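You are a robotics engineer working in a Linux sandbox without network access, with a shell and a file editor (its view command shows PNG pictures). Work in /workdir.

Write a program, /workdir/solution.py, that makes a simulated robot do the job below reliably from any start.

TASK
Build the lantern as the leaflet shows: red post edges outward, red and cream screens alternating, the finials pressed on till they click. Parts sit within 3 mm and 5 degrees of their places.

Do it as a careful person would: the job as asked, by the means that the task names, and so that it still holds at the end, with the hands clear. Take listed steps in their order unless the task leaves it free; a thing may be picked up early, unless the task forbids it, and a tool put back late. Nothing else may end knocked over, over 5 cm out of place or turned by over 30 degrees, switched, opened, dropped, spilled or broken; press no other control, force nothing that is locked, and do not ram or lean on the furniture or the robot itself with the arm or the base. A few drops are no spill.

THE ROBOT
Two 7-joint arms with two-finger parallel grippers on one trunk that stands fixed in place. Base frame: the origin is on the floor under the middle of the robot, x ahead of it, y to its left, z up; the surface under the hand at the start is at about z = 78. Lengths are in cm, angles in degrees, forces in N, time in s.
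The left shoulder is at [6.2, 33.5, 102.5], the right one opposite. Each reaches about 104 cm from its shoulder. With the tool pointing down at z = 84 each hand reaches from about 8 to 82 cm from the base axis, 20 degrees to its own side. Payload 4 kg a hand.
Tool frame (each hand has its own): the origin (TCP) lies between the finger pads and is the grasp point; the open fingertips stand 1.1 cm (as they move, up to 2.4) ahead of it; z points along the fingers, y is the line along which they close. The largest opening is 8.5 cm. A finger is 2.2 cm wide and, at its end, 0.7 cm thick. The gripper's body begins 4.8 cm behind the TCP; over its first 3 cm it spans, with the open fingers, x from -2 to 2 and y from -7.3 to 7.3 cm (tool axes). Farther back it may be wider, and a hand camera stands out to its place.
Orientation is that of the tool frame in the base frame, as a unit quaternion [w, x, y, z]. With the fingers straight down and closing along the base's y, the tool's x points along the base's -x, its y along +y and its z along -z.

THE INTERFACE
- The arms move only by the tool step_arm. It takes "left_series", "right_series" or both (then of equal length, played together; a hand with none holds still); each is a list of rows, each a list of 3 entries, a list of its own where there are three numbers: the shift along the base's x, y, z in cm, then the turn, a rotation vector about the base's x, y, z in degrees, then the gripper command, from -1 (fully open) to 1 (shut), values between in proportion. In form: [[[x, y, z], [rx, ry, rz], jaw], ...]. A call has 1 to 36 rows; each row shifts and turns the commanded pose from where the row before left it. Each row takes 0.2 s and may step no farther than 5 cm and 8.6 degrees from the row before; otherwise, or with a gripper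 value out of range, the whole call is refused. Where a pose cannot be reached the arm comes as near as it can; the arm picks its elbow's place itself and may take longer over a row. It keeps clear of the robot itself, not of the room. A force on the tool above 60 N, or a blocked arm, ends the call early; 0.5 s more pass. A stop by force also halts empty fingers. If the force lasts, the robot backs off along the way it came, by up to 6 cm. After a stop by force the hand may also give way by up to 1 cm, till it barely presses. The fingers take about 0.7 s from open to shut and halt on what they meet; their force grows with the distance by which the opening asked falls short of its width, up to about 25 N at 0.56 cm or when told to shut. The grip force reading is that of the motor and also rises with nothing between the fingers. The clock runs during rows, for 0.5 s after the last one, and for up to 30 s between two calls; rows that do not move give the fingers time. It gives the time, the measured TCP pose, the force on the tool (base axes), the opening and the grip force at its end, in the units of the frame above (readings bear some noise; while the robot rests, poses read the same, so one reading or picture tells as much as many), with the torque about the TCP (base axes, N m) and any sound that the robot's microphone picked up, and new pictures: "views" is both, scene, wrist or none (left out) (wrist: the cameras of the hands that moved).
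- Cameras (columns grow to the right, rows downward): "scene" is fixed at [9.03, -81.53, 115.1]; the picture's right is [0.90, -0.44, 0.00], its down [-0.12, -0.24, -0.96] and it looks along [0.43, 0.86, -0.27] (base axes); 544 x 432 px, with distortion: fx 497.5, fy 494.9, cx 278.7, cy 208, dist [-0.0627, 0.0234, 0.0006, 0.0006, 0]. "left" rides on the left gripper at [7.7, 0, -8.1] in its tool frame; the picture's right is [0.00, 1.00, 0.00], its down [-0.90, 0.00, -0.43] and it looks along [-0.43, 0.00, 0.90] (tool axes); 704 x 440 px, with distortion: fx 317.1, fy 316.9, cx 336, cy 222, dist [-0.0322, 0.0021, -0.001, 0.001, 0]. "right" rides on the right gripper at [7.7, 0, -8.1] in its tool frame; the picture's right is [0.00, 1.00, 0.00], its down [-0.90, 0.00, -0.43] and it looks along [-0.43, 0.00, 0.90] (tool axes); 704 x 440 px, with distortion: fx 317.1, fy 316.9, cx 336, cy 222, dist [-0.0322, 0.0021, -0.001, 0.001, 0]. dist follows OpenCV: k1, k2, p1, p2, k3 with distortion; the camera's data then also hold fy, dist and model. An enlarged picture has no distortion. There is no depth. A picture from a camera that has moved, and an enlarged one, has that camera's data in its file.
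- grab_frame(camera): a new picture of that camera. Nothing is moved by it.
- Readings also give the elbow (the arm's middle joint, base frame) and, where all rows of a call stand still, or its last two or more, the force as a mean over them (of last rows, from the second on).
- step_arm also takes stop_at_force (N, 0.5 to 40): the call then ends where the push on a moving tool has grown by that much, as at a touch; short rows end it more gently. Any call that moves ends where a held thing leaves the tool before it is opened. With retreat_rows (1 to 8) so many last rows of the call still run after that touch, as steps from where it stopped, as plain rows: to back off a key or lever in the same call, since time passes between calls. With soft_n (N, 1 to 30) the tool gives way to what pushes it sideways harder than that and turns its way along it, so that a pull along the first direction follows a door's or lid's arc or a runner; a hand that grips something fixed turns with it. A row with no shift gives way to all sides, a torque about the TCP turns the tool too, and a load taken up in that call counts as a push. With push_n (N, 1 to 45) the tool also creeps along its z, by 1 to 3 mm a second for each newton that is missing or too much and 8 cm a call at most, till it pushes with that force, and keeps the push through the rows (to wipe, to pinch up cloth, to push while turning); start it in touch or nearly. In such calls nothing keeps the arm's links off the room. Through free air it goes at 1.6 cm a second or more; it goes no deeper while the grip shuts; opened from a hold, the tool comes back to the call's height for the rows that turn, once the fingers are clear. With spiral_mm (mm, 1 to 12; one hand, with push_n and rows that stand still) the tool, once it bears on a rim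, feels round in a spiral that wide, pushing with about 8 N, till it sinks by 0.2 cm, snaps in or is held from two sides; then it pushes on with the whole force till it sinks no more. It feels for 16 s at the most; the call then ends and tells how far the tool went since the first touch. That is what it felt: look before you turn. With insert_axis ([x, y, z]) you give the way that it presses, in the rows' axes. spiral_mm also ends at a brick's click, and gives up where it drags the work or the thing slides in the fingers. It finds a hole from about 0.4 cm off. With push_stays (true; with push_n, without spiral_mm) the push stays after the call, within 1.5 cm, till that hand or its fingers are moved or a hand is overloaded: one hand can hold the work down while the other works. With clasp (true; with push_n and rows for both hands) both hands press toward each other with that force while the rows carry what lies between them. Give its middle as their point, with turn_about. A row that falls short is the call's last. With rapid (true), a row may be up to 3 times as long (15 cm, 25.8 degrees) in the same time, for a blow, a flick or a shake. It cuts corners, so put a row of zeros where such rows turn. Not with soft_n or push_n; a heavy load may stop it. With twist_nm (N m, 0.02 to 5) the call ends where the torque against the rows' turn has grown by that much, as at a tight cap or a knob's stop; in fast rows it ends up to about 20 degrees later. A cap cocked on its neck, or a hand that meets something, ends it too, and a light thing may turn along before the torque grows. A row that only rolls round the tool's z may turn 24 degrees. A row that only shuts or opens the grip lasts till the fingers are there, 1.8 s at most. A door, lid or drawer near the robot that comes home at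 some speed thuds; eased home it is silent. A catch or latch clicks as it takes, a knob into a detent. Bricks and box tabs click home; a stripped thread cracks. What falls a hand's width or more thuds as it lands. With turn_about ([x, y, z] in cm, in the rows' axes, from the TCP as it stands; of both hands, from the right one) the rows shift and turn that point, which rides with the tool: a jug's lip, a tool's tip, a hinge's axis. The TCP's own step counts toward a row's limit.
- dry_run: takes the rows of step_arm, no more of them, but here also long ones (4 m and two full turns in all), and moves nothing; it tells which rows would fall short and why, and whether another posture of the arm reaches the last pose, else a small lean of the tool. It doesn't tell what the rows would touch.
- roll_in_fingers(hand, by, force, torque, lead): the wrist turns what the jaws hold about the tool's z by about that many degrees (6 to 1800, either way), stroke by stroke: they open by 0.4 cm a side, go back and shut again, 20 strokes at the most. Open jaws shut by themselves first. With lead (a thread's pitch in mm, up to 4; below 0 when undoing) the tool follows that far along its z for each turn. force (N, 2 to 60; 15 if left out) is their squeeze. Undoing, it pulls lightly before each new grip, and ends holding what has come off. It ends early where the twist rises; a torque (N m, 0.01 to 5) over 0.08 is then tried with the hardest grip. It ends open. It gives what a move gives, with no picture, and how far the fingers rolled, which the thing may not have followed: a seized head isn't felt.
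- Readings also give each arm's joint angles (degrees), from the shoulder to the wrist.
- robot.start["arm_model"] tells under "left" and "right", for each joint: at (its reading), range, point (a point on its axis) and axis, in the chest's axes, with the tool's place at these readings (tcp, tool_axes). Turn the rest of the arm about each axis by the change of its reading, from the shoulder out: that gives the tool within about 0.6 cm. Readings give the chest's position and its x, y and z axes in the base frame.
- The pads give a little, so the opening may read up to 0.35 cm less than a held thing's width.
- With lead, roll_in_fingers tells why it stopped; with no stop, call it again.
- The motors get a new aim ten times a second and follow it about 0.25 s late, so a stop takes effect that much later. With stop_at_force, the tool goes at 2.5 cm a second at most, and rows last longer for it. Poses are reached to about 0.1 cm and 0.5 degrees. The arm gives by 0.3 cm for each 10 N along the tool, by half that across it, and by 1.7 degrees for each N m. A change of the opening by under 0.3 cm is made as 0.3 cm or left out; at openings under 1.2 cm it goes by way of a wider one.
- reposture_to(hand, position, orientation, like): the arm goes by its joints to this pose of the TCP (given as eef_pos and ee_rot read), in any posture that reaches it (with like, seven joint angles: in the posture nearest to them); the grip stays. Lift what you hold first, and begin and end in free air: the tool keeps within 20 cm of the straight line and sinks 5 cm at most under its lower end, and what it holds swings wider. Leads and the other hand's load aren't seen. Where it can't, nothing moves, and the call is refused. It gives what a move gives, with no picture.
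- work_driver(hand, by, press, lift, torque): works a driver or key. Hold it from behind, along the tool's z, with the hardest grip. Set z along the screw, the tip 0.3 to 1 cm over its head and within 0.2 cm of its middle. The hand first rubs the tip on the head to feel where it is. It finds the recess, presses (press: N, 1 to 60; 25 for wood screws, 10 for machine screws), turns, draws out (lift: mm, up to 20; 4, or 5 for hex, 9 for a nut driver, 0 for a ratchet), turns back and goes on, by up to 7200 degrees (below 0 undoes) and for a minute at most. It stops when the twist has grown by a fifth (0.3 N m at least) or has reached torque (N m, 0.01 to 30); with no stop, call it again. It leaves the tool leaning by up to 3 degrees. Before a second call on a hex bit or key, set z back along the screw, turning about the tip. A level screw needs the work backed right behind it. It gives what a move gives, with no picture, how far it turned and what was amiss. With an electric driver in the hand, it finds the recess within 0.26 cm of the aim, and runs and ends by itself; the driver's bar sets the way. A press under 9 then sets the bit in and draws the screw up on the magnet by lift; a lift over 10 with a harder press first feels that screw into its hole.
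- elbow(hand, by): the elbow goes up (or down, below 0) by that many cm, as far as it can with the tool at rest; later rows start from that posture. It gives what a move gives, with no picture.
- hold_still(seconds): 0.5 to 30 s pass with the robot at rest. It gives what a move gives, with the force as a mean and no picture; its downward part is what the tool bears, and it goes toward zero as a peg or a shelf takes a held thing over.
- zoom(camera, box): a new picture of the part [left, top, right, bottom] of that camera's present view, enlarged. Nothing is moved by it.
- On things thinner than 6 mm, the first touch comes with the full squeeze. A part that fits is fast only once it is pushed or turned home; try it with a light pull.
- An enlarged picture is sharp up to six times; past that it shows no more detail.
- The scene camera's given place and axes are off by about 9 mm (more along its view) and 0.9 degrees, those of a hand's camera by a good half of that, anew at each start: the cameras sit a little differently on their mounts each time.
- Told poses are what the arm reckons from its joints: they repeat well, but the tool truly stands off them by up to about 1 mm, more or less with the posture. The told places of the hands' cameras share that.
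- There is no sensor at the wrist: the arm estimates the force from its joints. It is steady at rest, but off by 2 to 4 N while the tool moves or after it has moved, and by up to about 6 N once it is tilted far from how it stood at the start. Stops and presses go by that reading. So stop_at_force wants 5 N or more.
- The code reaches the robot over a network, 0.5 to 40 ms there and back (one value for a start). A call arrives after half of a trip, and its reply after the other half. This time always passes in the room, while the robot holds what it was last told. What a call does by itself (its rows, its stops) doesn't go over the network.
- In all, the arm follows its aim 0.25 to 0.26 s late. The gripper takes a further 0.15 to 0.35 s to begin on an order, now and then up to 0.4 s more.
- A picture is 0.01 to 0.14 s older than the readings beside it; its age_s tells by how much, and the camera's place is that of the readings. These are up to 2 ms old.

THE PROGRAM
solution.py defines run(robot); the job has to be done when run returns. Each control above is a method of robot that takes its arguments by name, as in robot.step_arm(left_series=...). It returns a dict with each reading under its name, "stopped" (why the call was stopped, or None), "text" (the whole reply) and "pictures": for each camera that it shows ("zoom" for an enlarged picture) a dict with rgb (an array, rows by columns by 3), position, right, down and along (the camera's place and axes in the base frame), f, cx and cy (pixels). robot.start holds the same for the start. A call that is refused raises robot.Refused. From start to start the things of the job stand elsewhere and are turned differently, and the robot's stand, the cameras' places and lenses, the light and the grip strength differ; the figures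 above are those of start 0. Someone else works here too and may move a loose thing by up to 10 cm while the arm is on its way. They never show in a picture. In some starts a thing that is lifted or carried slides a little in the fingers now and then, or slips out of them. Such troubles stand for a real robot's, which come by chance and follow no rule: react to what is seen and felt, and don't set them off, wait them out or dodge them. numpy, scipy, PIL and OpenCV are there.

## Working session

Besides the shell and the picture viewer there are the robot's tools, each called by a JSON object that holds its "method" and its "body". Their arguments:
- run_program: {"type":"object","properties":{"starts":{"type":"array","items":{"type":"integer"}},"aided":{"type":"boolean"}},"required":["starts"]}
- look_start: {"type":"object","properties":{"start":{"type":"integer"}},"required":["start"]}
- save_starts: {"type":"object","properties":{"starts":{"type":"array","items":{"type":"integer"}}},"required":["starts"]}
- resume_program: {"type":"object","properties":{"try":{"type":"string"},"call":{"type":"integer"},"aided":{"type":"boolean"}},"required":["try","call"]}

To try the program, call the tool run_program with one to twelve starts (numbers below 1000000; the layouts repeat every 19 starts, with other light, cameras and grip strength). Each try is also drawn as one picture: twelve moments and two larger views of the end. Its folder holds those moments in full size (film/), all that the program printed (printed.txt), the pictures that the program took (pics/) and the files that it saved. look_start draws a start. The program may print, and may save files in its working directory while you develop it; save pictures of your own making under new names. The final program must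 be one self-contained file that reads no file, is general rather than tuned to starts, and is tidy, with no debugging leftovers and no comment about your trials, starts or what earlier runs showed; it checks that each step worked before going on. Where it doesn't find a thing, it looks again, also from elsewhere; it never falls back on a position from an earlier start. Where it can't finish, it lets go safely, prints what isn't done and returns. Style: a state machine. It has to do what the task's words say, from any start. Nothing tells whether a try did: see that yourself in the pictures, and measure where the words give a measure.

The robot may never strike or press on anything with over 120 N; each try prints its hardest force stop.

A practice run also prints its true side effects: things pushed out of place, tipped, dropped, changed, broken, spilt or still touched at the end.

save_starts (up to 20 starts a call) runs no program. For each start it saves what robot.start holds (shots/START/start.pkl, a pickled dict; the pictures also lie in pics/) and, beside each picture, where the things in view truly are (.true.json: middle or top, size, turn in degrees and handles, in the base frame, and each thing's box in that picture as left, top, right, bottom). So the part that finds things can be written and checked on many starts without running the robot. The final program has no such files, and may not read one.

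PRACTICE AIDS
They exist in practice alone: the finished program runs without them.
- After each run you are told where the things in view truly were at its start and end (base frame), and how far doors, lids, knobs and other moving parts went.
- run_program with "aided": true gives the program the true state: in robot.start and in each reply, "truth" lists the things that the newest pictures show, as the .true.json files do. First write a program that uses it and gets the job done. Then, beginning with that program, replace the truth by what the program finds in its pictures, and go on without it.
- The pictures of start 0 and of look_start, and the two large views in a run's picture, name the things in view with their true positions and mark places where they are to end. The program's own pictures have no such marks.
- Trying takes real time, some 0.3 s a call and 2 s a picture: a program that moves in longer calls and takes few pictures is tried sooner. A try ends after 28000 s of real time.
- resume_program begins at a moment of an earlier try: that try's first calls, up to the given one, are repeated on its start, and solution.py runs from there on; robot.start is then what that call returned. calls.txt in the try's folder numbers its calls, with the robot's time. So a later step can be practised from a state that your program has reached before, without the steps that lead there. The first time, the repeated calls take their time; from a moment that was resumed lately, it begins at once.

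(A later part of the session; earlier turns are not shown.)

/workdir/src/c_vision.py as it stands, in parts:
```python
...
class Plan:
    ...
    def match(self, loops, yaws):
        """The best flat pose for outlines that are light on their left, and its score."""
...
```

{"method": "run_program", "body": {"starts": [0,1,2,5], "aided": true}}

```text
start 0: the program ran to its end; ended at 433 s after 331 calls; force stops 0; side effects: none; picture: runs/011_start0/film.png
truly, at the start (base frame, cm): lantern base middle [44.6, -2.9, 79.3], turned 13.0 degrees; battery candle middle [39.5, 8.4, 80.0], turned -16.0 degrees; top ring middle [40.1, -27.8, 80.5], turned -95.0 degrees; lantern post middle [48.0, 32.1, 86.7], turned -90.0 degrees; lantern screen middle [52.1, -34.0, 84.7], turned -95.0 degrees; lantern post middle [48.0, 25.1, 86.7], turned -90.0 degrees; lantern screen middle [52.9, -23.6, 84.7], turned -95.0 degrees; lantern post middle [48.0, 18.1, 86.7], turned -90.0 degrees; lantern screen middle [57.4, -24.0, 84.7], turned -95.0 degrees; lantern post middle [55.0, 32.1, 86.7], turned -90.0 degrees; lantern screen middle [56.6, -34.3, 84.7], turned -95.0 degrees; lantern post middle [55.0, 25.1, 86.7], turned -90.0 degrees; lantern screen middle [61.1, -34.7, 84.7], turned -95.0 degrees; lantern post middle [55.0, 18.1, 86.7], turned -90.0 degrees; lantern screen middle [61.9, -24.3, 84.7], turned -95.0 degrees; brass finial middle [32.2, 19.0, 79.7], turned -72.0 degrees
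truly, at the end (base frame, cm): lantern base middle [43.5, -2.9, 79.3], turned 21.0 degrees; battery candle middle [43.5, -2.8, 83.2], turned 114.0 degrees; top ring middle [40.0, -27.8, 80.5], turned -95.0 degrees; lantern post middle [42.2, -10.6, 87.0], turned -99.0 degrees; lantern screen middle [47.8, 2.5, 86.6], turned -39.0 degrees; lantern post middle [50.8, -0.1, 87.0], turned 21.0 degrees; lantern screen middle [52.9, -23.6, 84.7], turned -95.0 degrees; lantern post middle [49.5, -7.8, 87.0], turned -39.0 degrees; lantern screen middle [45.9, -9.3, 86.6], turned -159.0 degrees; lantern post middle [37.4, 2.1, 87.0], turned 142.0 degrees; lantern screen middle [56.6, -34.3, 84.7], turned -95.0 degrees; lantern post middle [35.7, -6.6, 87.6], turned -159.0 degrees; lantern screen middle [38.6, -0.3, 84.2], turned -65.0 degrees; lantern post middle [44.7, 4.9, 87.0], turned 81.0 degrees; lantern screen middle [61.9, -24.3, 84.7], turned -95.0 degrees; brass finial middle [32.4, 19.1, 79.7], turned 14.0 degrees
insert: the red screen does not go in
align: the base is not to be seen
align: the base is not to be seen
align: the base is not to be seen
align: the base is not to be seen
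align: the base is not to be seen
align: the base is not to be seen
align: the base is not to be seen
not done: cream screen not in place, cream screen not in place, cream screen not in place, ring not in place, finial not in place, finial not in place, finial not in place, finial not in place, finial not in place, finial not in place

start 1: the program ran to its end; ended at 225 s after 160 calls; force stops 0; side effects: none; picture: runs/011_start1/film.png
truly, at the start (base frame, cm): lantern base middle [52.5, -8.2, 79.3], turned 178.0 degrees; battery candle middle [37.8, 14.6, 82.8], turned -31.0 degrees; top ring middle [45.1, -33.3, 80.5], turned -93.0 degrees; lantern post middle [56.3, 28.2, 86.7], turned -100.0 degrees; lantern screen middle [57.3, -39.3, 84.7], turned -93.0 degrees; lantern post middle [55.1, 21.3, 86.7], turned -100.0 degrees; lantern screen middle [57.9, -28.9, 84.7], turned -93.0 degrees; lantern post middle [53.9, 14.4, 86.7], turned -100.0 degrees; lantern screen middle [62.4, -29.1, 84.7], turned -93.0 degrees; lantern post middle [63.2, 27.0, 86.7], turned -100.0 degrees; lantern screen middle [61.8, -39.5, 84.7], turned -93.0 degrees; lantern post middle [62.0, 20.1, 86.7], turned -100.0 degrees; lantern screen middle [66.3, -39.8, 84.7], turned -93.0 degrees; lantern post middle [60.8, 13.2, 86.7], turned -100.0 degrees; lantern screen middle [66.9, -29.4, 84.7], turned -93.0 degrees; brass finial middle [51.3, 26.9, 79.7], turned -92.0 degrees
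truly, at the end (base frame, cm): lantern base middle [49.8, -4.8, 79.3], turned 179.0 degrees; battery candle middle [49.8, -4.9, 83.2], turned -13.0 degrees; top ring middle [45.1, -33.3, 80.5], turned -93.0 degrees; lantern post middle [56.3, 28.2, 86.7], turned -100.0 degrees; lantern screen middle [57.3, -39.3, 84.7], turned -93.0 degrees; lantern post middle [55.1, 21.3, 86.7], turned -100.0 degrees; lantern screen middle [57.9, -28.9, 84.7], turned -93.0 degrees; lantern post middle [53.9, 14.4, 86.7], turned -99.0 degrees; lantern screen middle [62.4, -29.1, 84.7], turned -93.0 degrees; lantern post middle [63.2, 27.0, 86.7], turned -100.0 degrees; lantern screen middle [61.8, -39.5, 84.7], turned -93.0 degrees; lantern post middle [62.0, 20.1, 86.7], turned -100.0 degrees; lantern screen middle [66.3, -39.8, 84.7], turned -93.0 degrees; lantern post middle [60.8, 13.2, 86.7], turned -100.0 degrees; lantern screen middle [66.9, -29.4, 84.7], turned -93.0 degrees; brass finial middle [51.3, 26.9, 79.7], turned -92.0 degrees
insert: the post does not go in
insert: the post does not go in
insert: the post does not go in
insert: the post does not go in
insert: the post does not go in
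insert: the post does not go in
insert: the post does not go in
not done: post not in place, post not in place, post not in place, post not in place, post not in place, post not in place, red screen not in place, red screen not in place, red screen not in place, cream screen not in place, cream screen not in place, cream screen not in place, ring not in place, finial not in place, finial not in place, finial not in place, finial not in place, finial not in place, finial not in place

start 2: the program ran to its end; ended at 758 s after 489 calls; force stops 0; side effects: none; picture: runs/011_start2/film.png
truly, at the start (base frame, cm): lantern base middle [41.6, -2.2, 79.3], turned 87.0 degrees; battery candle middle [42.4, 17.0, 82.8], turned -156.0 degrees; top ring middle [39.3, -26.0, 80.5], turned -91.0 degrees; lantern post middle [48.0, 32.2, 86.7], turned -90.0 degrees; lantern screen middle [51.7, -31.5, 84.7], turned -91.0 degrees; lantern post middle [48.0, 25.2, 86.7], turned -90.0 degrees; lantern screen middle [52.0, -21.1, 84.7], turned -91.0 degrees; lantern post middle [48.0, 18.2, 86.7], turned -90.0 degrees; lantern screen middle [56.5, -21.2, 84.7], turned -91.0 degrees; lantern post middle [55.0, 32.2, 86.7], turned -90.0 degrees; lantern screen middle [56.2, -31.6, 84.7], turned -91.0 degrees; lantern post middle [55.0, 25.2, 86.7], turned -90.0 degrees; lantern screen middle [60.7, -31.7, 84.7], turned -91.0 degrees; lantern post middle [55.0, 18.2, 86.7], turned -90.0 degrees; lantern screen middle [61.0, -21.3, 84.7], turned -91.0 degrees; brass finial middle [34.0, 33.5, 80.0], turned -90.0 degrees
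truly, at the end (base frame, cm): lantern base middle [41.6, -2.2, 79.3], turned 87.0 degrees; battery candle middle [41.7, -2.4, 83.2], turned -159.0 degrees; top ring middle [41.6, -2.3, 93.2], turned -93.0 degrees; lantern post middle [48.6, 1.3, 87.0], turned 26.0 degrees; lantern screen middle [45.5, 3.6, 86.6], turned -33.0 degrees; lantern post middle [41.2, -10.1, 87.0], turned -93.0 degrees; lantern post middle [48.2, -6.6, 87.1], turned -33.0 degrees; lantern screen middle [44.7, -8.5, 86.6], turned -153.0 degrees; lantern post middle [35.1, 2.1, 87.1], turned 147.0 degrees; lantern screen middle [38.5, 3.9, 86.6], turned -154.0 degrees; lantern post middle [42.1, 5.6, 87.0], turned 87.0 degrees; lantern screen middle [34.7, -1.8, 86.6], turned -94.0 degrees; lantern post middle [34.6, -5.8, 87.0], turned -153.0 degrees; lantern screen middle [37.8, -8.1, 86.6], turned -33.0 degrees; brass finial middle [34.5, -5.9, 95.0], turned -91.0 degrees; brass finial middle [48.4, -6.7, 95.0], turned -137.0 degrees
insert: the post does not go in
insert: the post does not go in
take: the fingers did not get the finial
take: the finial is not where it was
press: the left hand fell short
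not done: red screen not in place

start 5: the program ran to its end; ended at 775 s after 496 calls; force stops 0; side effects: none; picture: runs/011_start5/film.png
truly, at the start (base frame, cm): lantern base middle [44.8, -2.2, 79.3], turned -83.0 degrees; battery candle middle [35.7, 17.4, 82.8], turned 38.0 degrees; top ring middle [39.7, -28.1, 80.5], turned -85.0 degrees; lantern post middle [48.0, 32.1, 86.7], turned -90.0 degrees; lantern screen middle [52.6, -32.2, 84.7], turned -85.0 degrees; lantern post middle [48.0, 25.1, 86.7], turned -90.0 degrees; lantern screen middle [51.7, -21.8, 84.7], turned -85.0 degrees; lantern post middle [48.0, 18.1, 86.7], turned -90.0 degrees; lantern screen middle [56.2, -21.4, 84.7], turned -85.0 degrees; lantern post middle [55.0, 32.1, 86.7], turned -90.0 degrees; lantern screen middle [57.1, -31.8, 84.7], turned -85.0 degrees; lantern post middle [55.0, 25.1, 86.7], turned -90.0 degrees; lantern screen middle [61.6, -31.4, 84.7], turned -85.0 degrees; lantern post middle [55.0, 18.1, 86.7], turned -90.0 degrees; lantern screen middle [60.6, -21.0, 84.7], turned -85.0 degrees; brass finial middle [43.3, 35.4, 79.7], turned -49.0 degrees
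truly, at the end (base frame, cm): lantern base middle [44.8, -2.2, 79.3], turned -83.0 degrees; battery candle middle [44.7, -2.1, 83.2], turned 45.0 degrees; top ring middle [44.9, -2.2, 93.2], turned -83.0 degrees; lantern post middle [51.2, 2.5, 87.0], turned 37.0 degrees; lantern post middle [45.7, -10.0, 87.0], turned -82.0 degrees; lantern screen middle [47.6, 4.1, 86.6], turned -23.0 degrees; lantern screen middle [40.7, 3.4, 86.6], turned -144.0 degrees; lantern post middle [37.7, 0.9, 87.0], turned 158.0 degrees; lantern screen middle [49.0, -7.8, 86.6], turned -144.0 degrees; lantern post middle [44.0, 5.6, 87.0], turned 96.0 degrees; lantern screen middle [42.1, -8.6, 86.6], turned -24.0 degrees; lantern post middle [38.5, -6.9, 87.0], turned -144.0 degrees; lantern screen middle [38.0, -2.9, 86.6], turned -84.0 degrees; brass finial middle [37.5, 1.0, 95.0], turned -112.0 degrees; brass finial middle [52.2, -5.4, 95.0], turned -160.0 degrees; brass finial middle [44.0, 5.8, 95.0], turned 35.0 degrees
press: the left hand fell short
press: the left hand fell short
press: the base had to be found again
press: the left hand fell short
press: the left hand fell short
not done: post not in place, red screen not in place, red screen not in place
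```

```bash
cd /workdir; cat > dev/lg.sh <<'E'
#!/bin/bash
# lg.sh RUN FROM TO : log lines between calls
awk -v a=$2 -v b=$3 '{ if (match($0,/#[0-9]+/)) n=substr($0,RSTART+1,RLENGTH-1)+0; if (n>=a && n<=b) print }' /workdir/runs/$1/log.txt | grep -v "grab_frame\|zoom$" | sed -e "s/\[\"stopped in row \([0-9]*\).*the force on the tool changed.*/STOP\1/" -e "s/{'stop_at_force': \([0-9.]*\)}/f\1/" -e 's/array//g' -e 's/np\.//g' | cut -c1-${4:-200}
E
chmod +x dev/lg.sh; for s in 0 1 2 5; do echo start $s; grep -n "SETBACK" -B0 runs/011_start$s/log.txt | head -12; tail -1 runs/011_start$s/log.txt | cut -c1-100; grep "^== " runs/011_start$s/log.txt | tail -1; done; dev/lg.sh 011_start1 80 110
```

```text
start 0
312:!! SETBACK the red screen does not go in
--
357:!! SETBACK the base is not to be seen
--
375:!! SETBACK the base is not to be seen
--
393:!! SETBACK the base is not to be seen
--
411:!! SETBACK the base is not to be seen
--
429:!! SETBACK the base is not to be seen
--
  #331 t433 step r 9  [38.99, -40.97, 110.52] F [0.0, 0.0, 0.6] o 2.39 
== FINISH #324 t423 real699 cream screen@-30 
start 1
136:!! SETBACK the post does not go in
--
150:!! SETBACK the post does not go in
--
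164:!! SETBACK the post does not go in
--
178:!! SETBACK the post does not go in
--
192:!! SETBACK the post does not go in
--
206:!! SETBACK the post does not go in
--
  #160 t225 step l 10  [38.95, 41.0, 110.47] F [-0.7, 3.3, -0.9] o 3.28 
== FINISH #153 t214 real322 post@-60 
start 2
183:!! SETBACK the post does not go in
--
198:!! SETBACK the post does not go in
--
575:!! SETBACK the fingers did not get the finial
--
584:!! SETBACK the finial is not where it was
--
697:!! SETBACK the left hand fell short
  #489 t758 step l 11  [39.01, 40.96, 110.54] F [0.3, -1.4, -1.3] o 0.0 
== FINISH #487 t752 real1135  
start 5
658:!! SETBACK the left hand fell short
--
669:!! SETBACK the left hand fell short
--
698:!! SETBACK the base had to be found again
--
709:!! SETBACK the left hand fell short
--
720:!! SETBACK the left hand fell short
  #496 t775 step l 11  [38.99, 41.01, 110.51] F [0.9, -2.4, 0.9] o 0.0 
== FINISH #494 t769 real1165  
  #81 t122 step l 36  [48.69, 0.28, 89.79] F [0.0, 2.1, 0.2] o 3.96 
  #82 t124 step l 6  [49.89, -4.54, 87.29] F [-1.0, 0.9, 0.3] o 3.96 
== ALIGN #82 t124 real190 candle@0 
      see_load [0.67, 0.79] ('CANDLE [49.97 -4.57 82.07] az14 ln1.1 ERR[0.2  0.   0.12] tyaw-13.0 ttilt0', 'slid', ([-0.  , -0.06,  0.37]), ([-0.2 , -0.92, -0.01]))
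      refit_base [0.68] (True, 'BASE [49.95 -4.85 80.7 ] az-1 ln0.0 ERR[ 0.15 -0.05  0.05] tyaw179.0 ttilt0')
== INSERT #84 t124 real193 candle@0 
  #85 t126 step l 4  [49.94, -4.86, 86.5] F [0.7, 1.3, 0.0] o 3.96 
  #86 t129 step l 13 f8.0 [49.97, -4.79, 84.55] F [-2.8, 2.9, 6.4] o 3.96 
  #87 t131 step l 1  [49.95, -4.79, 84.55] F [-2.0, 1.3, -1.3] o 5.72 
  #88 t132 step l 4  [50.05, -4.78, 91.05] F [0.4, 1.9, -0.4] o 5.72 
== CHECK #88 t132 real204 candle@0 
      is_seated [0.93] ('candle', True_)
== NEXT #89 t132 real205 candle@0 
== CHOOSE #89 t132 real205 post@-60 
== TAKE #89 t132 real205 post@-60 POST [53.97 14.31 80.51] az-99 ln0.1 ERR[0.09 0.05 0.06] tyaw-100.0 ttilt0 tool [53.99 14.46 91.33] fingers [ 0. -0. -1.] cost 0.0 direct True
  #91 t138 step l 27  [53.93, 14.48, 98.31] F [-0.7, 1.7, 0.8] o 3.32 
      confirm [0.76, 0.52] POST [53.88 14.31 80.53] az-99 ln0.2 ERR[-0.02  0.06  0.07] tyaw-100.0 ttilt0 moved [-0.09  0.    0.01]
  #94 t140 step l 4  [53.82, 14.45, 97.3] F [1.0, 0.9, 0.6] o 3.32 
  #95 t143 step l 10 f8.0 [53.84, 14.46, 91.34] F [-1.4, -0.1, 0.5] o 3.32 
  #96 t144 step l 1  [53.84, 14.46, 91.33] F [-1.5, 0.0, 0.7] o 1.72 
  #97 t146 step l 5 f25 [53.85, 14.47, 94.0] F [-0.6, 0.8, -0.3] o 1.72 
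== CARRY #97 t146 real219 post@-60 
  #99 t150 step l 17  [53.81, -11.79, 94.08] F [0.3, 0.3, -1.5] o 1.72 
== ALIGN #99 t150 real224 post@-60 
      see_load [0.7, 0.8] ('POST [ 53.99 -11.84  83.66] az-61 ln0.7 ERR[0.07 0.04 0.31] tyaw-61.0 ttilt0', 'slid', ([ 0.24, -0.05, -0.39]), ([-0.16, -0.59,  0.01]))
      refit_base [0.76] (True, 'BASE [49.7  -4.86 80.7 ] az-1 ln0.0 ERR[-0.1  -0.06  0.05] tyaw179.0 ttilt0')
== INSERT #101 t150 real226 post@-60 
  #102 t152 step l 4  [53.34, -11.9, 93.2] F [-1.0, 0.8, -0.8] o 1.72 
  #103 t155 step l 13 f8.0 [53.39, -11.8, 91.53] F [0.8, 1.6, 0.7] o 1.72 STOP13
  #104 t157 step l 5 f16.0 [53.37, -11.82, 91.53] F [0.2, 3.4, 11.4] o 1.72 
  #105 t159 step l 7 f30 [53.39, -11.84, 92.59] F [1.1, 1.5, -1.5] o 1.72 
!! SETBACK the post does not go in
== RECOVER #105 t159 real237 post@-60 
== CARRY #105 t159 real237 post@-60 
  #107 t160 step l 2  [53.24, -11.93, 93.71] F [0.1, 2.6, -1.2] o 1.72 
== ALIGN #107 t160 real238 post@-60 
      see_load [0.8, 0.8] ('POST [ 53.51 -11.82  83.3 ] az-61 ln0.3 ERR[0.04 0.06 0.25] tyaw-61.0 ttilt1', 'slid', ([ 0.24, -0.04, -0.4 ]), ([-0.15, -0.54,  0.11]))
      refit_base [0.67] (True, 'BASE [49.66 -4.84 80.7 ] az-1 ln0.0 ERR[-0.14 -0.04  0.05] tyaw179.0 ttilt0')
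== INSERT #109 t160 real240 post@-60 
  #110 t161 step l 4  [53.32, -11.91, 93.23] F [0.1, 1.4, -0.5] o 1.72 
```

View /workdir/runs/011_start5/film.png

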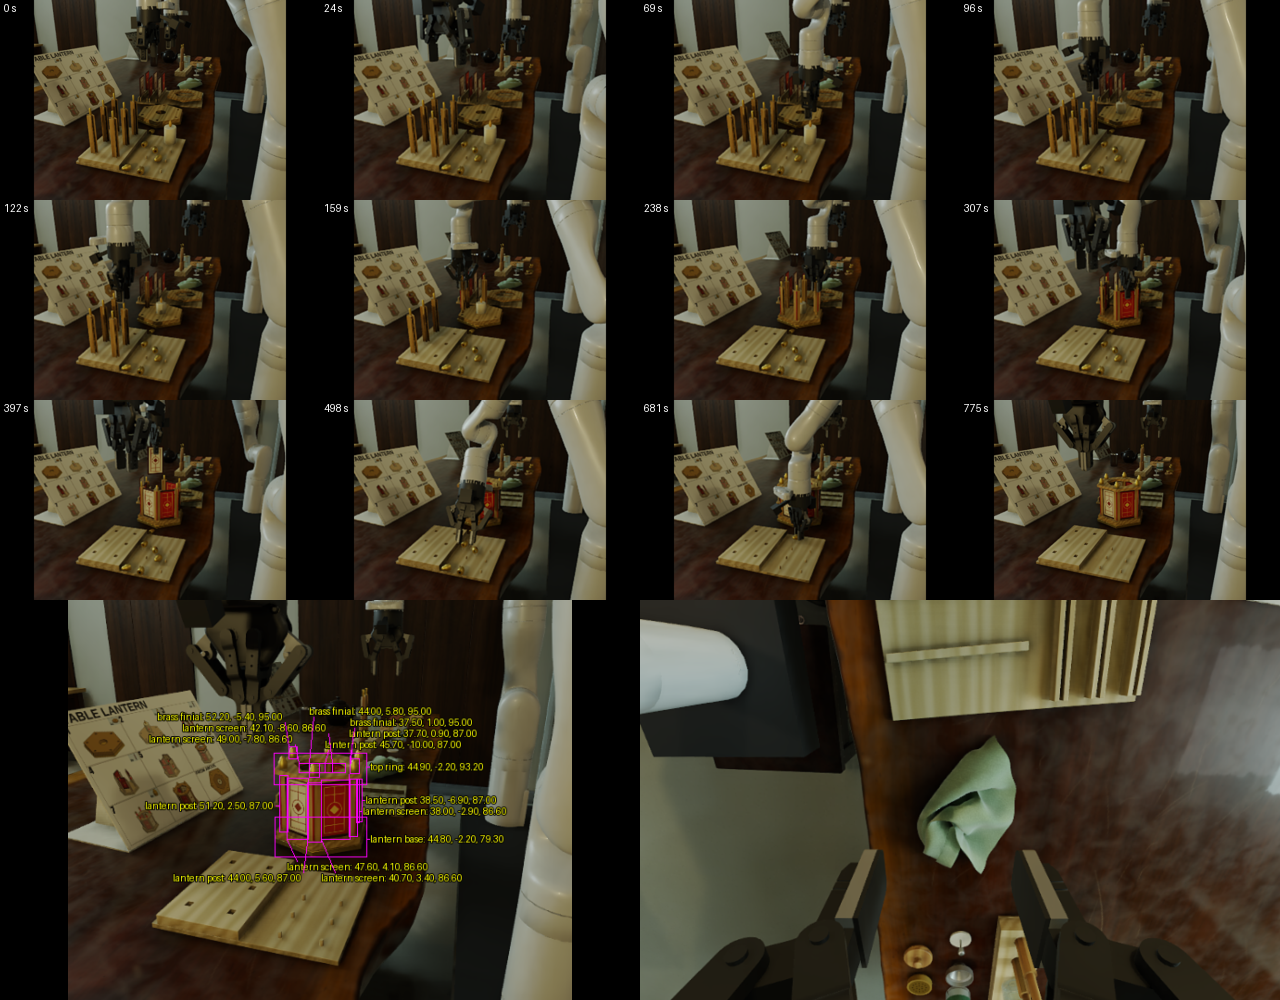

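```bash
cd /workdir; sed -n 284,362p runs/011_start0/log.txt | grep -v "grab_frame\|zoom$" | sed -e "s/\[\"stopped in row \([0-9]*\).*the force on the tool changed.*/STOP\1/" -e "s/{'stop_at_force': \([0-9.]*\)}/f\1/" -e 's/array//g' -e 's/np\.//g' | cut -c1-200
```

```text
  #197 t297 step r 1  [46.28, -9.62, 91.57] F [-1.2, -1.0, 1.1] o 2.39 
  #198 t298 step r 4  [46.25, -9.62, 98.62] F [-0.9, -2.0, -0.5] o 2.39 
== CHECK #198 t298 real429 red screen@-90 
      is_seated [0.91] ('red screen', True_)
== NEXT #199 t298 real430 red screen@-90 
== CHOOSE #199 t298 real430 red screen@150 
== TAKE #199 t298 real430 red screen@150 SCREEN [ 61.03 -34.76  78.82] az-5 ln0.2 ERR[-0.09 -0.06  0.02] tyaw-95.0 ttilt0 tool [ 60.99 -34.76  89.63] fingers [ 0. -0. -1.] cost 0.0 direct True
  #201 t301 step r 12  [61.01, -34.79, 96.56] F [-0.9, 0.8, -1.2] o 2.39 
      confirm [0.86] SCREEN [ 61.09 -34.74  78.82] az-5 ln0.2 ERR[ 0.01 -0.04  0.02] tyaw-95.0 ttilt0 moved [ 0.06  0.03 -0.  ]
  #204 t303 step r 5  [61.15, -34.7, 93.65] F [1.2, 0.5, 0.3] o 2.39 
  #205 t306 step r 9 f8.0 [61.1, -34.74, 89.58] F [0.1, -2.1, -1.4] o 2.39 
  #206 t307 step r 1  [61.12, -34.74, 89.59] F [0.3, -2.3, -1.2] o 0.39 
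  #207 t309 step r 6 f25 [61.07, -34.74, 92.69] F [-1.3, -0.9, -0.6] o 0.39 
== CARRY #207 t309 real448 red screen@150 
  #209 t314 step r 22  [38.15, -0.88, 106.3] F [1.5, 0.4, -0.8] o 0.39 
== ALIGN #209 t314 real458 red screen@150 
      see_load [0.76, 0.85] ('SCREEN [38.08 -0.84 96.21] az-18 ln1.4 ERR[0.02 0.19 0.71] tyaw-107.0 ttilt0', 'slid', ([ 0.24, -0.08, -0.71]), ([-0.23, -1.49,  0.95]))
      refit_base [0.74] (True, 'BASE [44.63 -2.96 80.7 ] az13 ln0.0 ERR[ 0.03 -0.06  0.05] tyaw13.0 ttilt0')
== INSERT #211 t314 real461 red screen@150 
  #212 t316 step r 5  [37.9, -1.23, 103.41] F [-0.4, -0.7, 0.4] o 0.39 
  #213 t324 step r 26 f8.0 [37.96, -1.07, 91.47] F [-1.9, -1.6, 0.3] o 0.39 STOP23
  #214 t325 step r 6 f16.0 [37.99, -1.12, 91.42] F [-2.0, 0.4, -0.1] o 0.39 STOP6
  #215 t332 step r 17 f30 [37.91, -1.25, 103.6] F [-0.4, -1.5, -1.0] o 0.39 
!! SETBACK the red screen does not go in
== RECOVER #215 t332 real511 red screen@150 
== CARRY #215 t332 real511 red screen@150 
  #217 t334 step r 9  [38.08, -1.18, 105.65] F [0.5, 1.1, 0.0] o 0.39 
== ALIGN #217 t334 real515 red screen@150 
      see_load [0.68, 0.76] ('SCREEN [38.03 -0.96 95.88] az-18 ln0.7 ERR[-0.05  0.21  0.88] tyaw-106.0 ttilt0', 'slid', ([ 0.3 , -0.1 , -1.03]), ([-0.2 , -2.17,  1.84]))
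      refit_base [0.75] (True, 'BASE [44.62 -2.95 80.7 ] az13 ln0.0 ERR[ 0.02 -0.05  0.05] tyaw13.0 ttilt0')
== INSERT #219 t334 real517 red screen@150 
  #220 t336 step r 5  [37.97, -1.14, 103.38] F [-0.1, 0.3, 5.9] o 0.39 
  #221 t342 step r 26 f8.0 [37.91, -0.71, 93.92] F [-0.1, 1.3, 0.4] o 0.39 STOP18
  #222 t346 step r 16 f16.0 [38.38, -0.37, 90.53] F [8.5, 5.4, 5.4] o 0.44 
  #223 t348 step r 1  [38.48, -0.38, 90.52] F [1.9, -0.7, -1.8] o 2.39 
  #224 t349 step r 4  [37.8, -1.08, 97.11] F [-0.4, -0.5, -0.2] o 2.39 
== CHECK #224 t349 real555 red screen@150 
      is_seated [0.51] ('red screen', True_)
== NEXT #225 t349 real556 red screen@150 
== CHOOSE #225 t349 real556 cream screen@-30 
== TAKE #225 t349 real556 cream screen@-30 SCREEN [ 52.96 -23.68  78.83] az-5 ln0.1 ERR[ 0.05 -0.08  0.03] tyaw-95.0 ttilt0 tool [ 52.94 -23.68  89.64] fingers [ 0. -0. -1.] cost 0.0 direct True
  #227 t353 step r 15  [52.89, -23.61, 96.56] F [0.2, -1.8, 0.3] o 2.39 
      confirm [0.86] SCREEN [ 52.97 -23.69  78.83] az-5 ln0.1 ERR[ 0.08 -0.1   0.03] tyaw-95.0 ttilt0 moved [ 0.01 -0.01 -0.  ]
  #230 t354 step r 5  [53.07, -23.76, 93.65] F [0.5, -1.4, -1.5] o 2.39 
  #231 t357 step r 9 f8.0 [53.0, -23.66, 89.6] F [-0.1, 0.5, -0.5] o 2.39 
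  #232 t359 step r 1  [53.0, -23.66, 89.6] F [-0.2, 0.6, -0.6] o 0.39 
  #233 t361 step r 6 f25 [52.98, -23.67, 92.63] F [-0.5, -0.9, -1.7] o 0.39 
== CARRY #233 t361 real568 cream screen@-30 
  #235 t365 step r 17  [51.22, -4.97, 106.39] F [0.0, -1.1, -0.8] o 0.39 
== ALIGN #235 t365 real575 cream screen@-30 
      see_load [0.8, 0.9] ('SCREEN [51.25 -5.07 95.5 ] az-16 ln0.2 ERR[ 0.07 -0.18 -0.1 ] tyaw-107.0 ttilt0', 'slid', ([-0.1 ,  0.1 ,  0.08]), ([-0.06, -0.  , -0.6 ]))
      refit_base [0.39] (False, 'BASE [44.62 -2.95 80.7 ] az13 ln0.0 ERR[ 1.12 -0.05  0.05] tyaw21.0 ttilt0')
  #239 t367 step r 6  [44.17, -6.14, 116.16] F [0.2, -4.2, -0.3] o 0.39 
      spot_base [0.26] (False, 'BASE [44.62 -2.95 80.7 ] az13 ln0.0 ERR[ 1.12 -0.05  0.05] tyaw21.0 ttilt0')
  #242 t369 step r 5  [38.13, -0.16, 116.16] F [0.5, -2.2, -0.9] o 0.39 
      spot_base [] (False, 'BASE [44.62 -2.95 80.7 ] az13 ln0.0 ERR[ 1.12 -0.05  0.05] tyaw21.0 ttilt0')
  #245 t371 step r 6  [38.15, -12.23, 116.15] F [-0.2, -1.0, 0.4] o 0.39 
      spot_base [0.32] (False, 'BASE [44.62 -2.95 80.7 ] az13 ln0.0 ERR[ 1.12 -0.05  0.05] tyaw21.0 ttilt0')
!! SETBACK the base is not to be seen
== RECOVER #246 t371 real589 cream screen@-30 
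== CARRY #246 t371 real589 cream screen@-30 
  #248 t373 step r 7  [51.17, -4.83, 106.42] F [-1.1, -1.2, -0.4] o 0.39 
== ALIGN #248 t373 real592 cream screen@-30 
```

View /workdir/runs/011_start0/film.png

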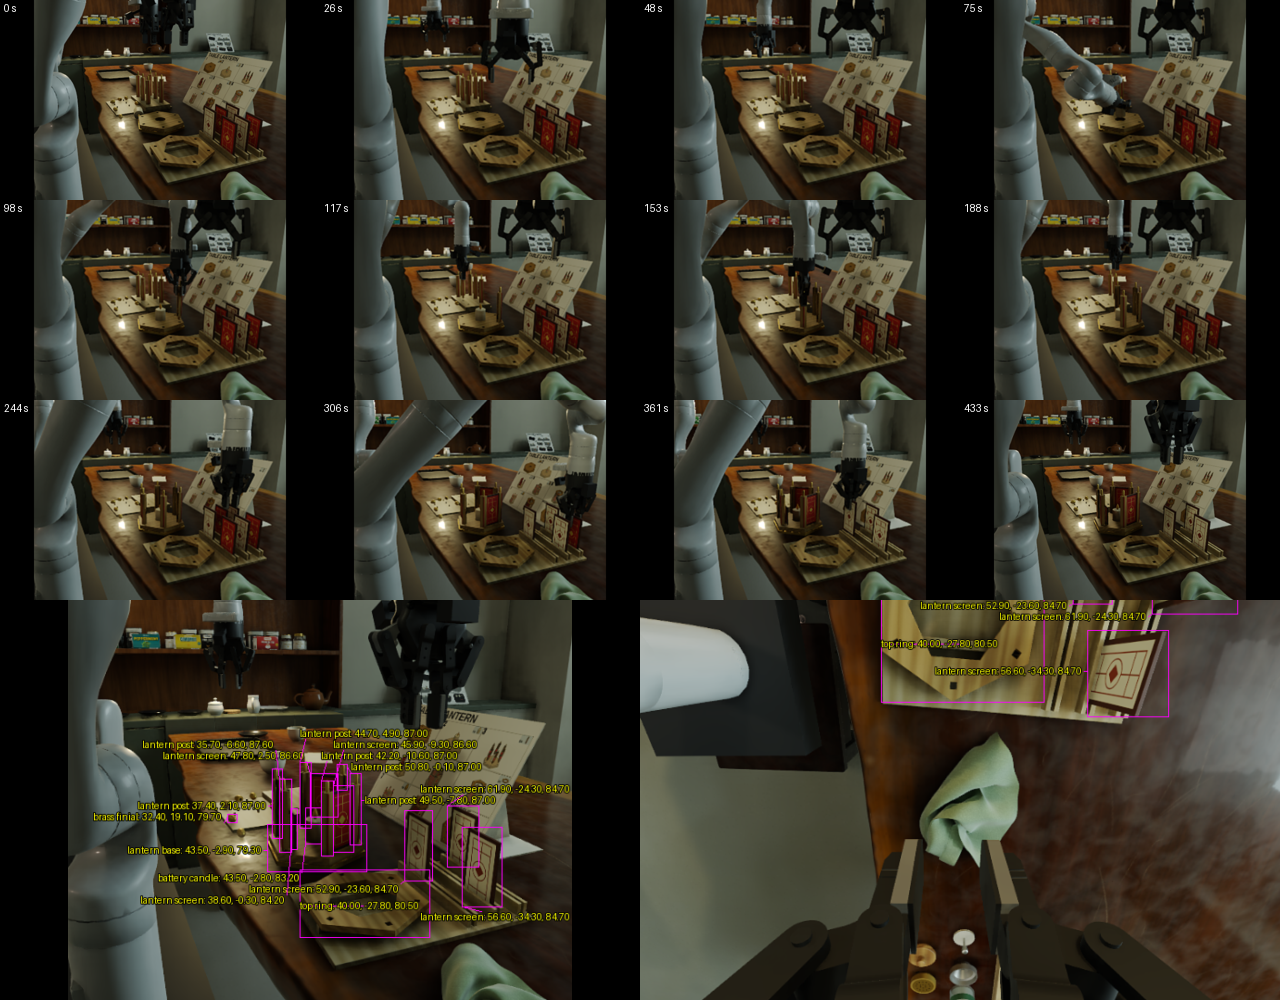

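```bash
cd /workdir; python3 dev/replay.py 011_start0 209 211; grep -h see_load runs/011_start*/log.txt | sed -e 's/array//g' -e "s/ az.*ERR/ /" -e "s/tyaw.*slid'//" | sort -k4,4 -s | cut -c15-140 | awk '{$1=$1};1' | head -100
```

```text
0 211 SCREEN 0.76 [38.14 -0.91 95.51] az-17 ln0.3
1 211 SCREEN 0.85 [38.08 -0.84 96.21] az-18 ln1.4
2 211 lantern 0.74 [44.63 -2.96 80.7 ] az13 ln0.0
[0.86, 0.86] ('CANDLE [44.7 -2.8 81.96] [-0.18 -0.09 -0.09] , ([-0.2 , -0.03, 0.2 ]), ([-0.01, -0.07, -0.07]))
[0.67, 0.79] ('CANDLE [49.97 -4.57 82.07] [0.2 0. 0.12] , ([-0. , -0.06, 0.37]), ([-0.2 , -0.92, -0.01]))
[0.8, 0.8] ('CANDLE [42.03 -2.2 82.21] [0.23 0.1 0.06] , ([-0.02, -0.09, -0.03]), ([-0.05, 0.09, -0.01]))
[0.7, 0.7] ('CANDLE [45.01 -2.09 82.22] [0.2 0.04 0.07] , ([-0.04, 0.01, 0.03]), ([ 0.13, -0.31, 0.02]))
[0.96, 0.95] ('FINIAL [48.9 -5.99 96.23] [ 14.89 -39.48 17.46] , ([ 0. , -0.09, -0.06]), ([ 0.06, 0.07, -0.08]))
[0.9, 0.9] ('FINIAL [ 40.43 -10.97 96.22] [ 6.43 -44.46 17.46] , ([-0.04, -0.07, 0.08]), ([0.06, 0.36, 0.03]))
[0.84, 0.84] ('FINIAL [49.91 1.27 96.27] [ 15.9 -32.23 17.5 ] , ([-0.06, -0.1 , 0.07]), ([0.05, 0.12, 0.01]))
[0.91, 0.91] ('FINIAL [35.72 -6.13 96.3 ] [ 0.13 -0.13 0.04] , ([-0.01, -0.12, 0.04]), ([ 0.01, 0.11, -0.04]))
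[0.87, 0.88] ('FINIAL [42.63 6.49 96.24] [ 8.14 12.27 2.38] , ([-0.04, -0.1 , -0.03]), ([0.13, 0.11, 0.49]))
[0.85, 0.85] ('FINIAL [35.49 2.69 96.29] [0.99 8.49 2.42] , ([-0.01, -0.1 , -0.08]), ([ 0.07, 0.14, -0.01]))
[0.94, 0.94] ('FINIAL [52.9 -4.79 96.26] [ 9.59 -40.2 17.79] , ([-0.05, -0.01, -0.02]), ([0.02, 0.3 , 0.15]))
[0.84, 0.85] ('FINIAL [ 45.05 -10.87 96.26] [ 1.74 -46.26 17.79] , ([0.03, 0.01, 0.07]), ([0.01, 0.26, 0.16]))
[0.9, 0.91] ('FINIAL [51.85 3.5 96.34] [ 8.55 -31.9 17.87] , ([ 0.02, -0.02, -0.1 ]), ([ 0. , 0.03, -0.12]))
[0.98, 0.98] ('FINIAL [38.92 -6.27 96.26] [ -4.39 -41.67 17.79] , ([-0.03, 0. , 0.05]), ([-0.02, 0.23, -0.1 ]))
[0.86, 0.86] ('FINIAL [43.15 5.05 96.2 ] [ -0.15 -30.34 17.74] , ([-0.01, -0.01, -0.04]), ([0.01, 0.28, 0.08]))
[0.86, 0.85] ('FINIAL [38.22 1.81 96.32] [-0.08 -0.09 -0.24] , ([-0. , -0.02, -0.03]), ([-0.01, 0.14, -0.3 ]))
[0.81, 0.81] ('POST [50.03 -8.73 83.3 ] [-0.04 -0.06 0.05] , ([ 0.01, -0.02, -0. ]), ([ 0.27, 0.04, -0.19]))
[0.77, 0.82] ('POST [52.32 -0.97 83.3 ] [-0.03 -0.03 0.05] , ([ 0.03, -0.02, -0.12]), ([-0.21, 0.35, -0.08]))
[0.84, 0.86] ('POST [ 42.41 -10.48 83.32] [-0.1 0.01 0.07] , ([-0.01, -0.01, -0.03]), ([0.22, 0.32, 0.1 ]))
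[0.84, 0.88] ('POST [46.51 4.84 83.32] [ 0.1 -0.1 0.07] , ([ 0.05, -0.01, -0.06]), ([-0.15, 0.26, -0.06]))
[0.8, 0.85] ('POST [36.82 -4.87 83.23] [0.02 0.12 0.07] , ([ 0.04, -0.01, -0.07]), ([-0.26, 0.06, -0.32]))
[0.84, 0.86] ('POST [38.9 2.93 83.28] [0.09 0.07 0.13] , ([ 0.13, -0. , -0.08]), ([ 0.07, 0.28, -0.55]))
[0.7, 0.8] ('POST [ 53.99 -11.84 83.66] [0.07 0.04 0.31] , ([ 0.24, -0.05, -0.39]), ([-0.16, -0.59, 0.01]))
[0.8, 0.8] ('POST [ 53.51 -11.82 83.3 ] [0.04 0.06 0.25] , ([ 0.24, -0.04, -0.4 ]), ([-0.15, -0.54, 0.11]))
[0.8, 0.8] ('POST [ 53.46 -11.71 83.29] [0.11 0.06 0.34] , ([ 0.27, -0.06, -0.41]), ([-0.08, -0.17, 0.12]))
[0.8, 0.81] ('POST [ 53.54 -11.81 83.27] [0.09 0.1 0.32] , ([ 0.25, -0.07, -0.44]), ([-0.01, -0.08, 0.17]))
[0.81, 0.81] ('POST [ 53.48 -11.75 83.33] [0.09 0.12 0.38] , ([ 0.26, -0.05, -0.45]), ([-0.01, 0.34, 0.24]))
[0.81, 0.82] ('POST [ 53.51 -11.83 83.38] [0.04 0.08 0.33] , ([ 0.26, -0.05, -0.45]), ([0.08, 0.32, 0.21]))
[0.81, 0.8] ('POST [ 53.54 -11.87 83.2 ] [0.06 0.13 0.35] , ([ 0.27, -0.06, -0.44]), ([0.02, 0.53, 0.22]))
[0.78, 0.79] ('POST [48.57 -6.45 83.27] [-0.06 0. 0.12] , ([ 0.08, -0.08, -0.05]), ([-0.04, 0.19, -0.26]))
[0.83, 0.84] ('POST [ 41.32 -10.33 83.36] [-0.03 0.01 0.11] , ([-0.08, -0.04, 0.03]), ([-0.29, 0.06, -0.3 ]))
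[0.75, 0.78] ('POST [48.56 1.46 83.29] [-0.06 -0.02 0.04] , ([ 0.03, -0.08, -0.12]), ([ 0.05, 0.34, -0.55]))
[0.7, 0.81] ('POST [34.6 -6.14 83.46] [ 0.1 -0.07 0.3 ] , ([ 0.25, -0.05, -0.21]), ([-0.42, -0.34, -0.03]))
[0.84, 0.84] ('POST [34.52 -5.77 83.27] [ 0.19 -0.09 0.32] , ([ 0.25, -0.06, -0.23]), ([-0.06, 0.08, -0.12]))
[0.58, 0.68] ('POST [34.16 -5.3 83.22] [ 0.18 -0.14 -0.76] , ([ 0.53, -0.05, -0.16]), ([-0.22, -5.49, -0.7 ]))
[0.82, 0.86] ('POST [41.85 5.89 83.33] [ 0.05 -0.06 -0.02] , ([ 0.05, -0.07, -0.02]), ([-0.2 , 0.18, -0.43]))
[0.78, 0.82] ('POST [35.04 1.89 83.21] [ 0.08 0.02 -0.04] , ([ 0.05, -0.07, 0. ]), ([-0.18, 0.29, -0.59]))
[0.73, 0.75] ('POST [52.4 -5.28 83.38] [-0.06 -0.05 0.13] , ([ 0.11, -0.01, -0.05]), ([-0.23, 0.36, -0.34]))
[0.76, 0.79] ('POST [ 45.75 -10.24 83.36] [-0.1 0.02 0.11] , ([ 0.06, -0. , -0.13]), ([-0.04, 0.08, 0.02]))
[0.67, 0.71] ('POST [51.05 2.73 83.27] [ 0.05 -0.04 0.02] , ([ 0.04, -0.01, -0.08]), ([-0.18, 0.2 , -0.46]))
[0.7, 0.75] ('POST [38.36 -7.04 83.26] [-0.12 0.16 0.01] , ([-0.06, 0. , 0.04]), ([-0.07, -0.1 , -0.29]))
[0.8, 0.82] ('POST [43.64 5.83 83.32] [ 0.08 -0.03 0.07] , ([ 0.07, -0. , 0.03]), ([-0.1 , 0.18, -0.1 ]))
[0.77, 0.78] ('POST [37.56 0.98 83.18] [0.02 0.11 0.03] , ([ 0.08, -0. , -0.01]), ([-0.2 , 0.01, -0.45]))
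[0.67, 0.68] ('RING [41.41 -2.47 95.81] [-0.09 -0.07 0.01] , ([-0.02, -0.05, 0.03]), ([ 0.02, 0.04, -0.92]))
[0.64, 0.68] ('RING [44.92 -2.39 95.86] [ 0.12 -0.09 -0.04] , ([-0.05, -0. , 0.01]), ([ 0.04, 0.29, -0.41]))
[0.81, 0.87] ('SCREEN [49.74 1.99 95.72] [0.14 0.02 0.12] , ([-0.02, 0.07, -0.02]), ([-0.05, -0.2 , -0.13]))
[0.78, 0.8] ('SCREEN [46.24 -9.62 95.67] [ 0.01 -0.03 0.07] , ([-0.07, 0.02, -0.06]), ([-0.07, 0.11, 0.04]))
[0.76, 0.85] ('SCREEN [38.08 -0.84 96.21] [0.02 0.19 0.71] , ([ 0.24, -0.08, -0.71]), ([-0.23, -1.49, 0.95]))
[0.68, 0.76] ('SCREEN [38.03 -0.96 95.88] [-0.05 0.21 0.88] , ([ 0.3 , -0.1 , -1.03]), ([-0.2 , -2.17, 1.84]))
[0.8, 0.9] ('SCREEN [51.25 -5.07 95.5 ] [ 0.07 -0.18 -0.1 ] , ([-0.1 , 0.1 , 0.08]), ([-0.06, -0. , -0.6 ]))
[0.82, 0.82] ('SCREEN [51.28 -4.96 95.53] [ 0.16 -0.16 -0.07] , ([-0.1 , 0.11, 0.08]), ([-0.04, 0.02, -0.72]))
[0.92, 0.85] ('SCREEN [51.31 -5.03 95.56] [ 0.1 -0.11 -0.04] , ([-0.11, 0.09, 0.08]), ([ 0.03, -0.05, -0.67]))
[0.91, 0.91] ('SCREEN [51.29 -4.97 95.55] [ 0.07 -0.16 -0.15] , ([-0.12, 0.1 , 0.08]), ([-0.06, -0.09, -0.61]))
[0.88, 0.81] ('SCREEN [51.33 -4.89 95.56] [ 0.13 -0.12 -0.14] , ([-0.11, 0.11, 0.08]), ([-0. , -0.09, -0.73]))
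[0.92, 0.85] ('SCREEN [51.21 -4.89 95.53] [ 0.13 -0.1 -0.07] , ([-0.11, 0.09, 0.09]), ([ 0.04, -0.05, -0.72]))
[0.92, 0.93] ('SCREEN [51.41 -4.91 95.6 ] [ 0.08 -0.12 -0.1 ] , ([-0.11, 0.09, 0.09]), ([-0.01, -0.06, -0.55]))
[0.87, 0.86] ('SCREEN [45.56 3.62 95.68] [ 0.06 -0.01 0.08] , ([-0.1 , -0.02, -0.07]), ([ 0.07, 0.03, -0.2 ]))
[0.76, 0.8] ('SCREEN [44.73 -8.53 95.52] [-0.05 0.01 -0.08] , ([-0.02, -0.01, -0.02]), ([-0.09, -0.13, -0.03]))
[0.84, 0.84] ('SCREEN [34.69 -1.96 95.59] [-0.04 -0.12 -0.01] , ([-0.02, -0.02, -0.04]), ([ 0.06, 0.13, -0.28]))
[0.91, 0.93] ('SCREEN [48.59 -2.63 95.64] [-0.03 -0.05 0.04] , ([-0.04, -0.02, -0.02]), ([ 0.08, 0.14, -0.33]))
[0.94, 0.89] ('SCREEN [38.37 3.92 95.64] [-0.12 -0.05 0.04] , ([-0.06, -0.02, 0.05]), ([-0.03, -0.05, -0.28]))
[0.87, 0.87] ('SCREEN [37.74 -8.08 95.58] [ 0.08 -0.07 -0.02] , ([-0.03, -0.03, 0.03]), ([ 0.06, 0.15, -0.28]))
[0.95, 0.84] ('SCREEN [51.76 -1.23 95.6 ] [ 0.06 -0.11 0.1 ] , ([-0.03, 0.04, -0.02]), ([ 0. , -0.01, 0.06]))
[0.9, 0.89] ('SCREEN [40.78 3.4 95.56] [ 0.02 -0.12 0.06] , ([-0.03, 0.04, -0.05]), ([-0.06, 0.13, 0.05]))
[0.94, 0.94] ('SCREEN [42.07 -8.53 95.62] [ 0.19 -0.05 0.02] , ([-0.04, 0.05, -0. ]), ([-0.08, 0.11, 0.04]))
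[0.94, 0.94] ('SCREEN [47.84 4.13 95.51] [ 0.2 -0.03 0.01] , ([-0.13, 0.06, 0.07]), ([-0.01, -0.16, -0.08]))
[0.91, 0.87] ('SCREEN [48.91 -7.75 95.57] [-0. -0.17 0.07] , ([-0.03, 0.05, 0.03]), ([ 0.05, 0.14, -0.14]))
[0.85, 0.86] ('SCREEN [38.04 -2.95 95.55] [ 0.15 -0.17 -0.05] , ([-0.03, 0.05, 0.01]), ([ 0.07, 0.14, -0.15]))
```

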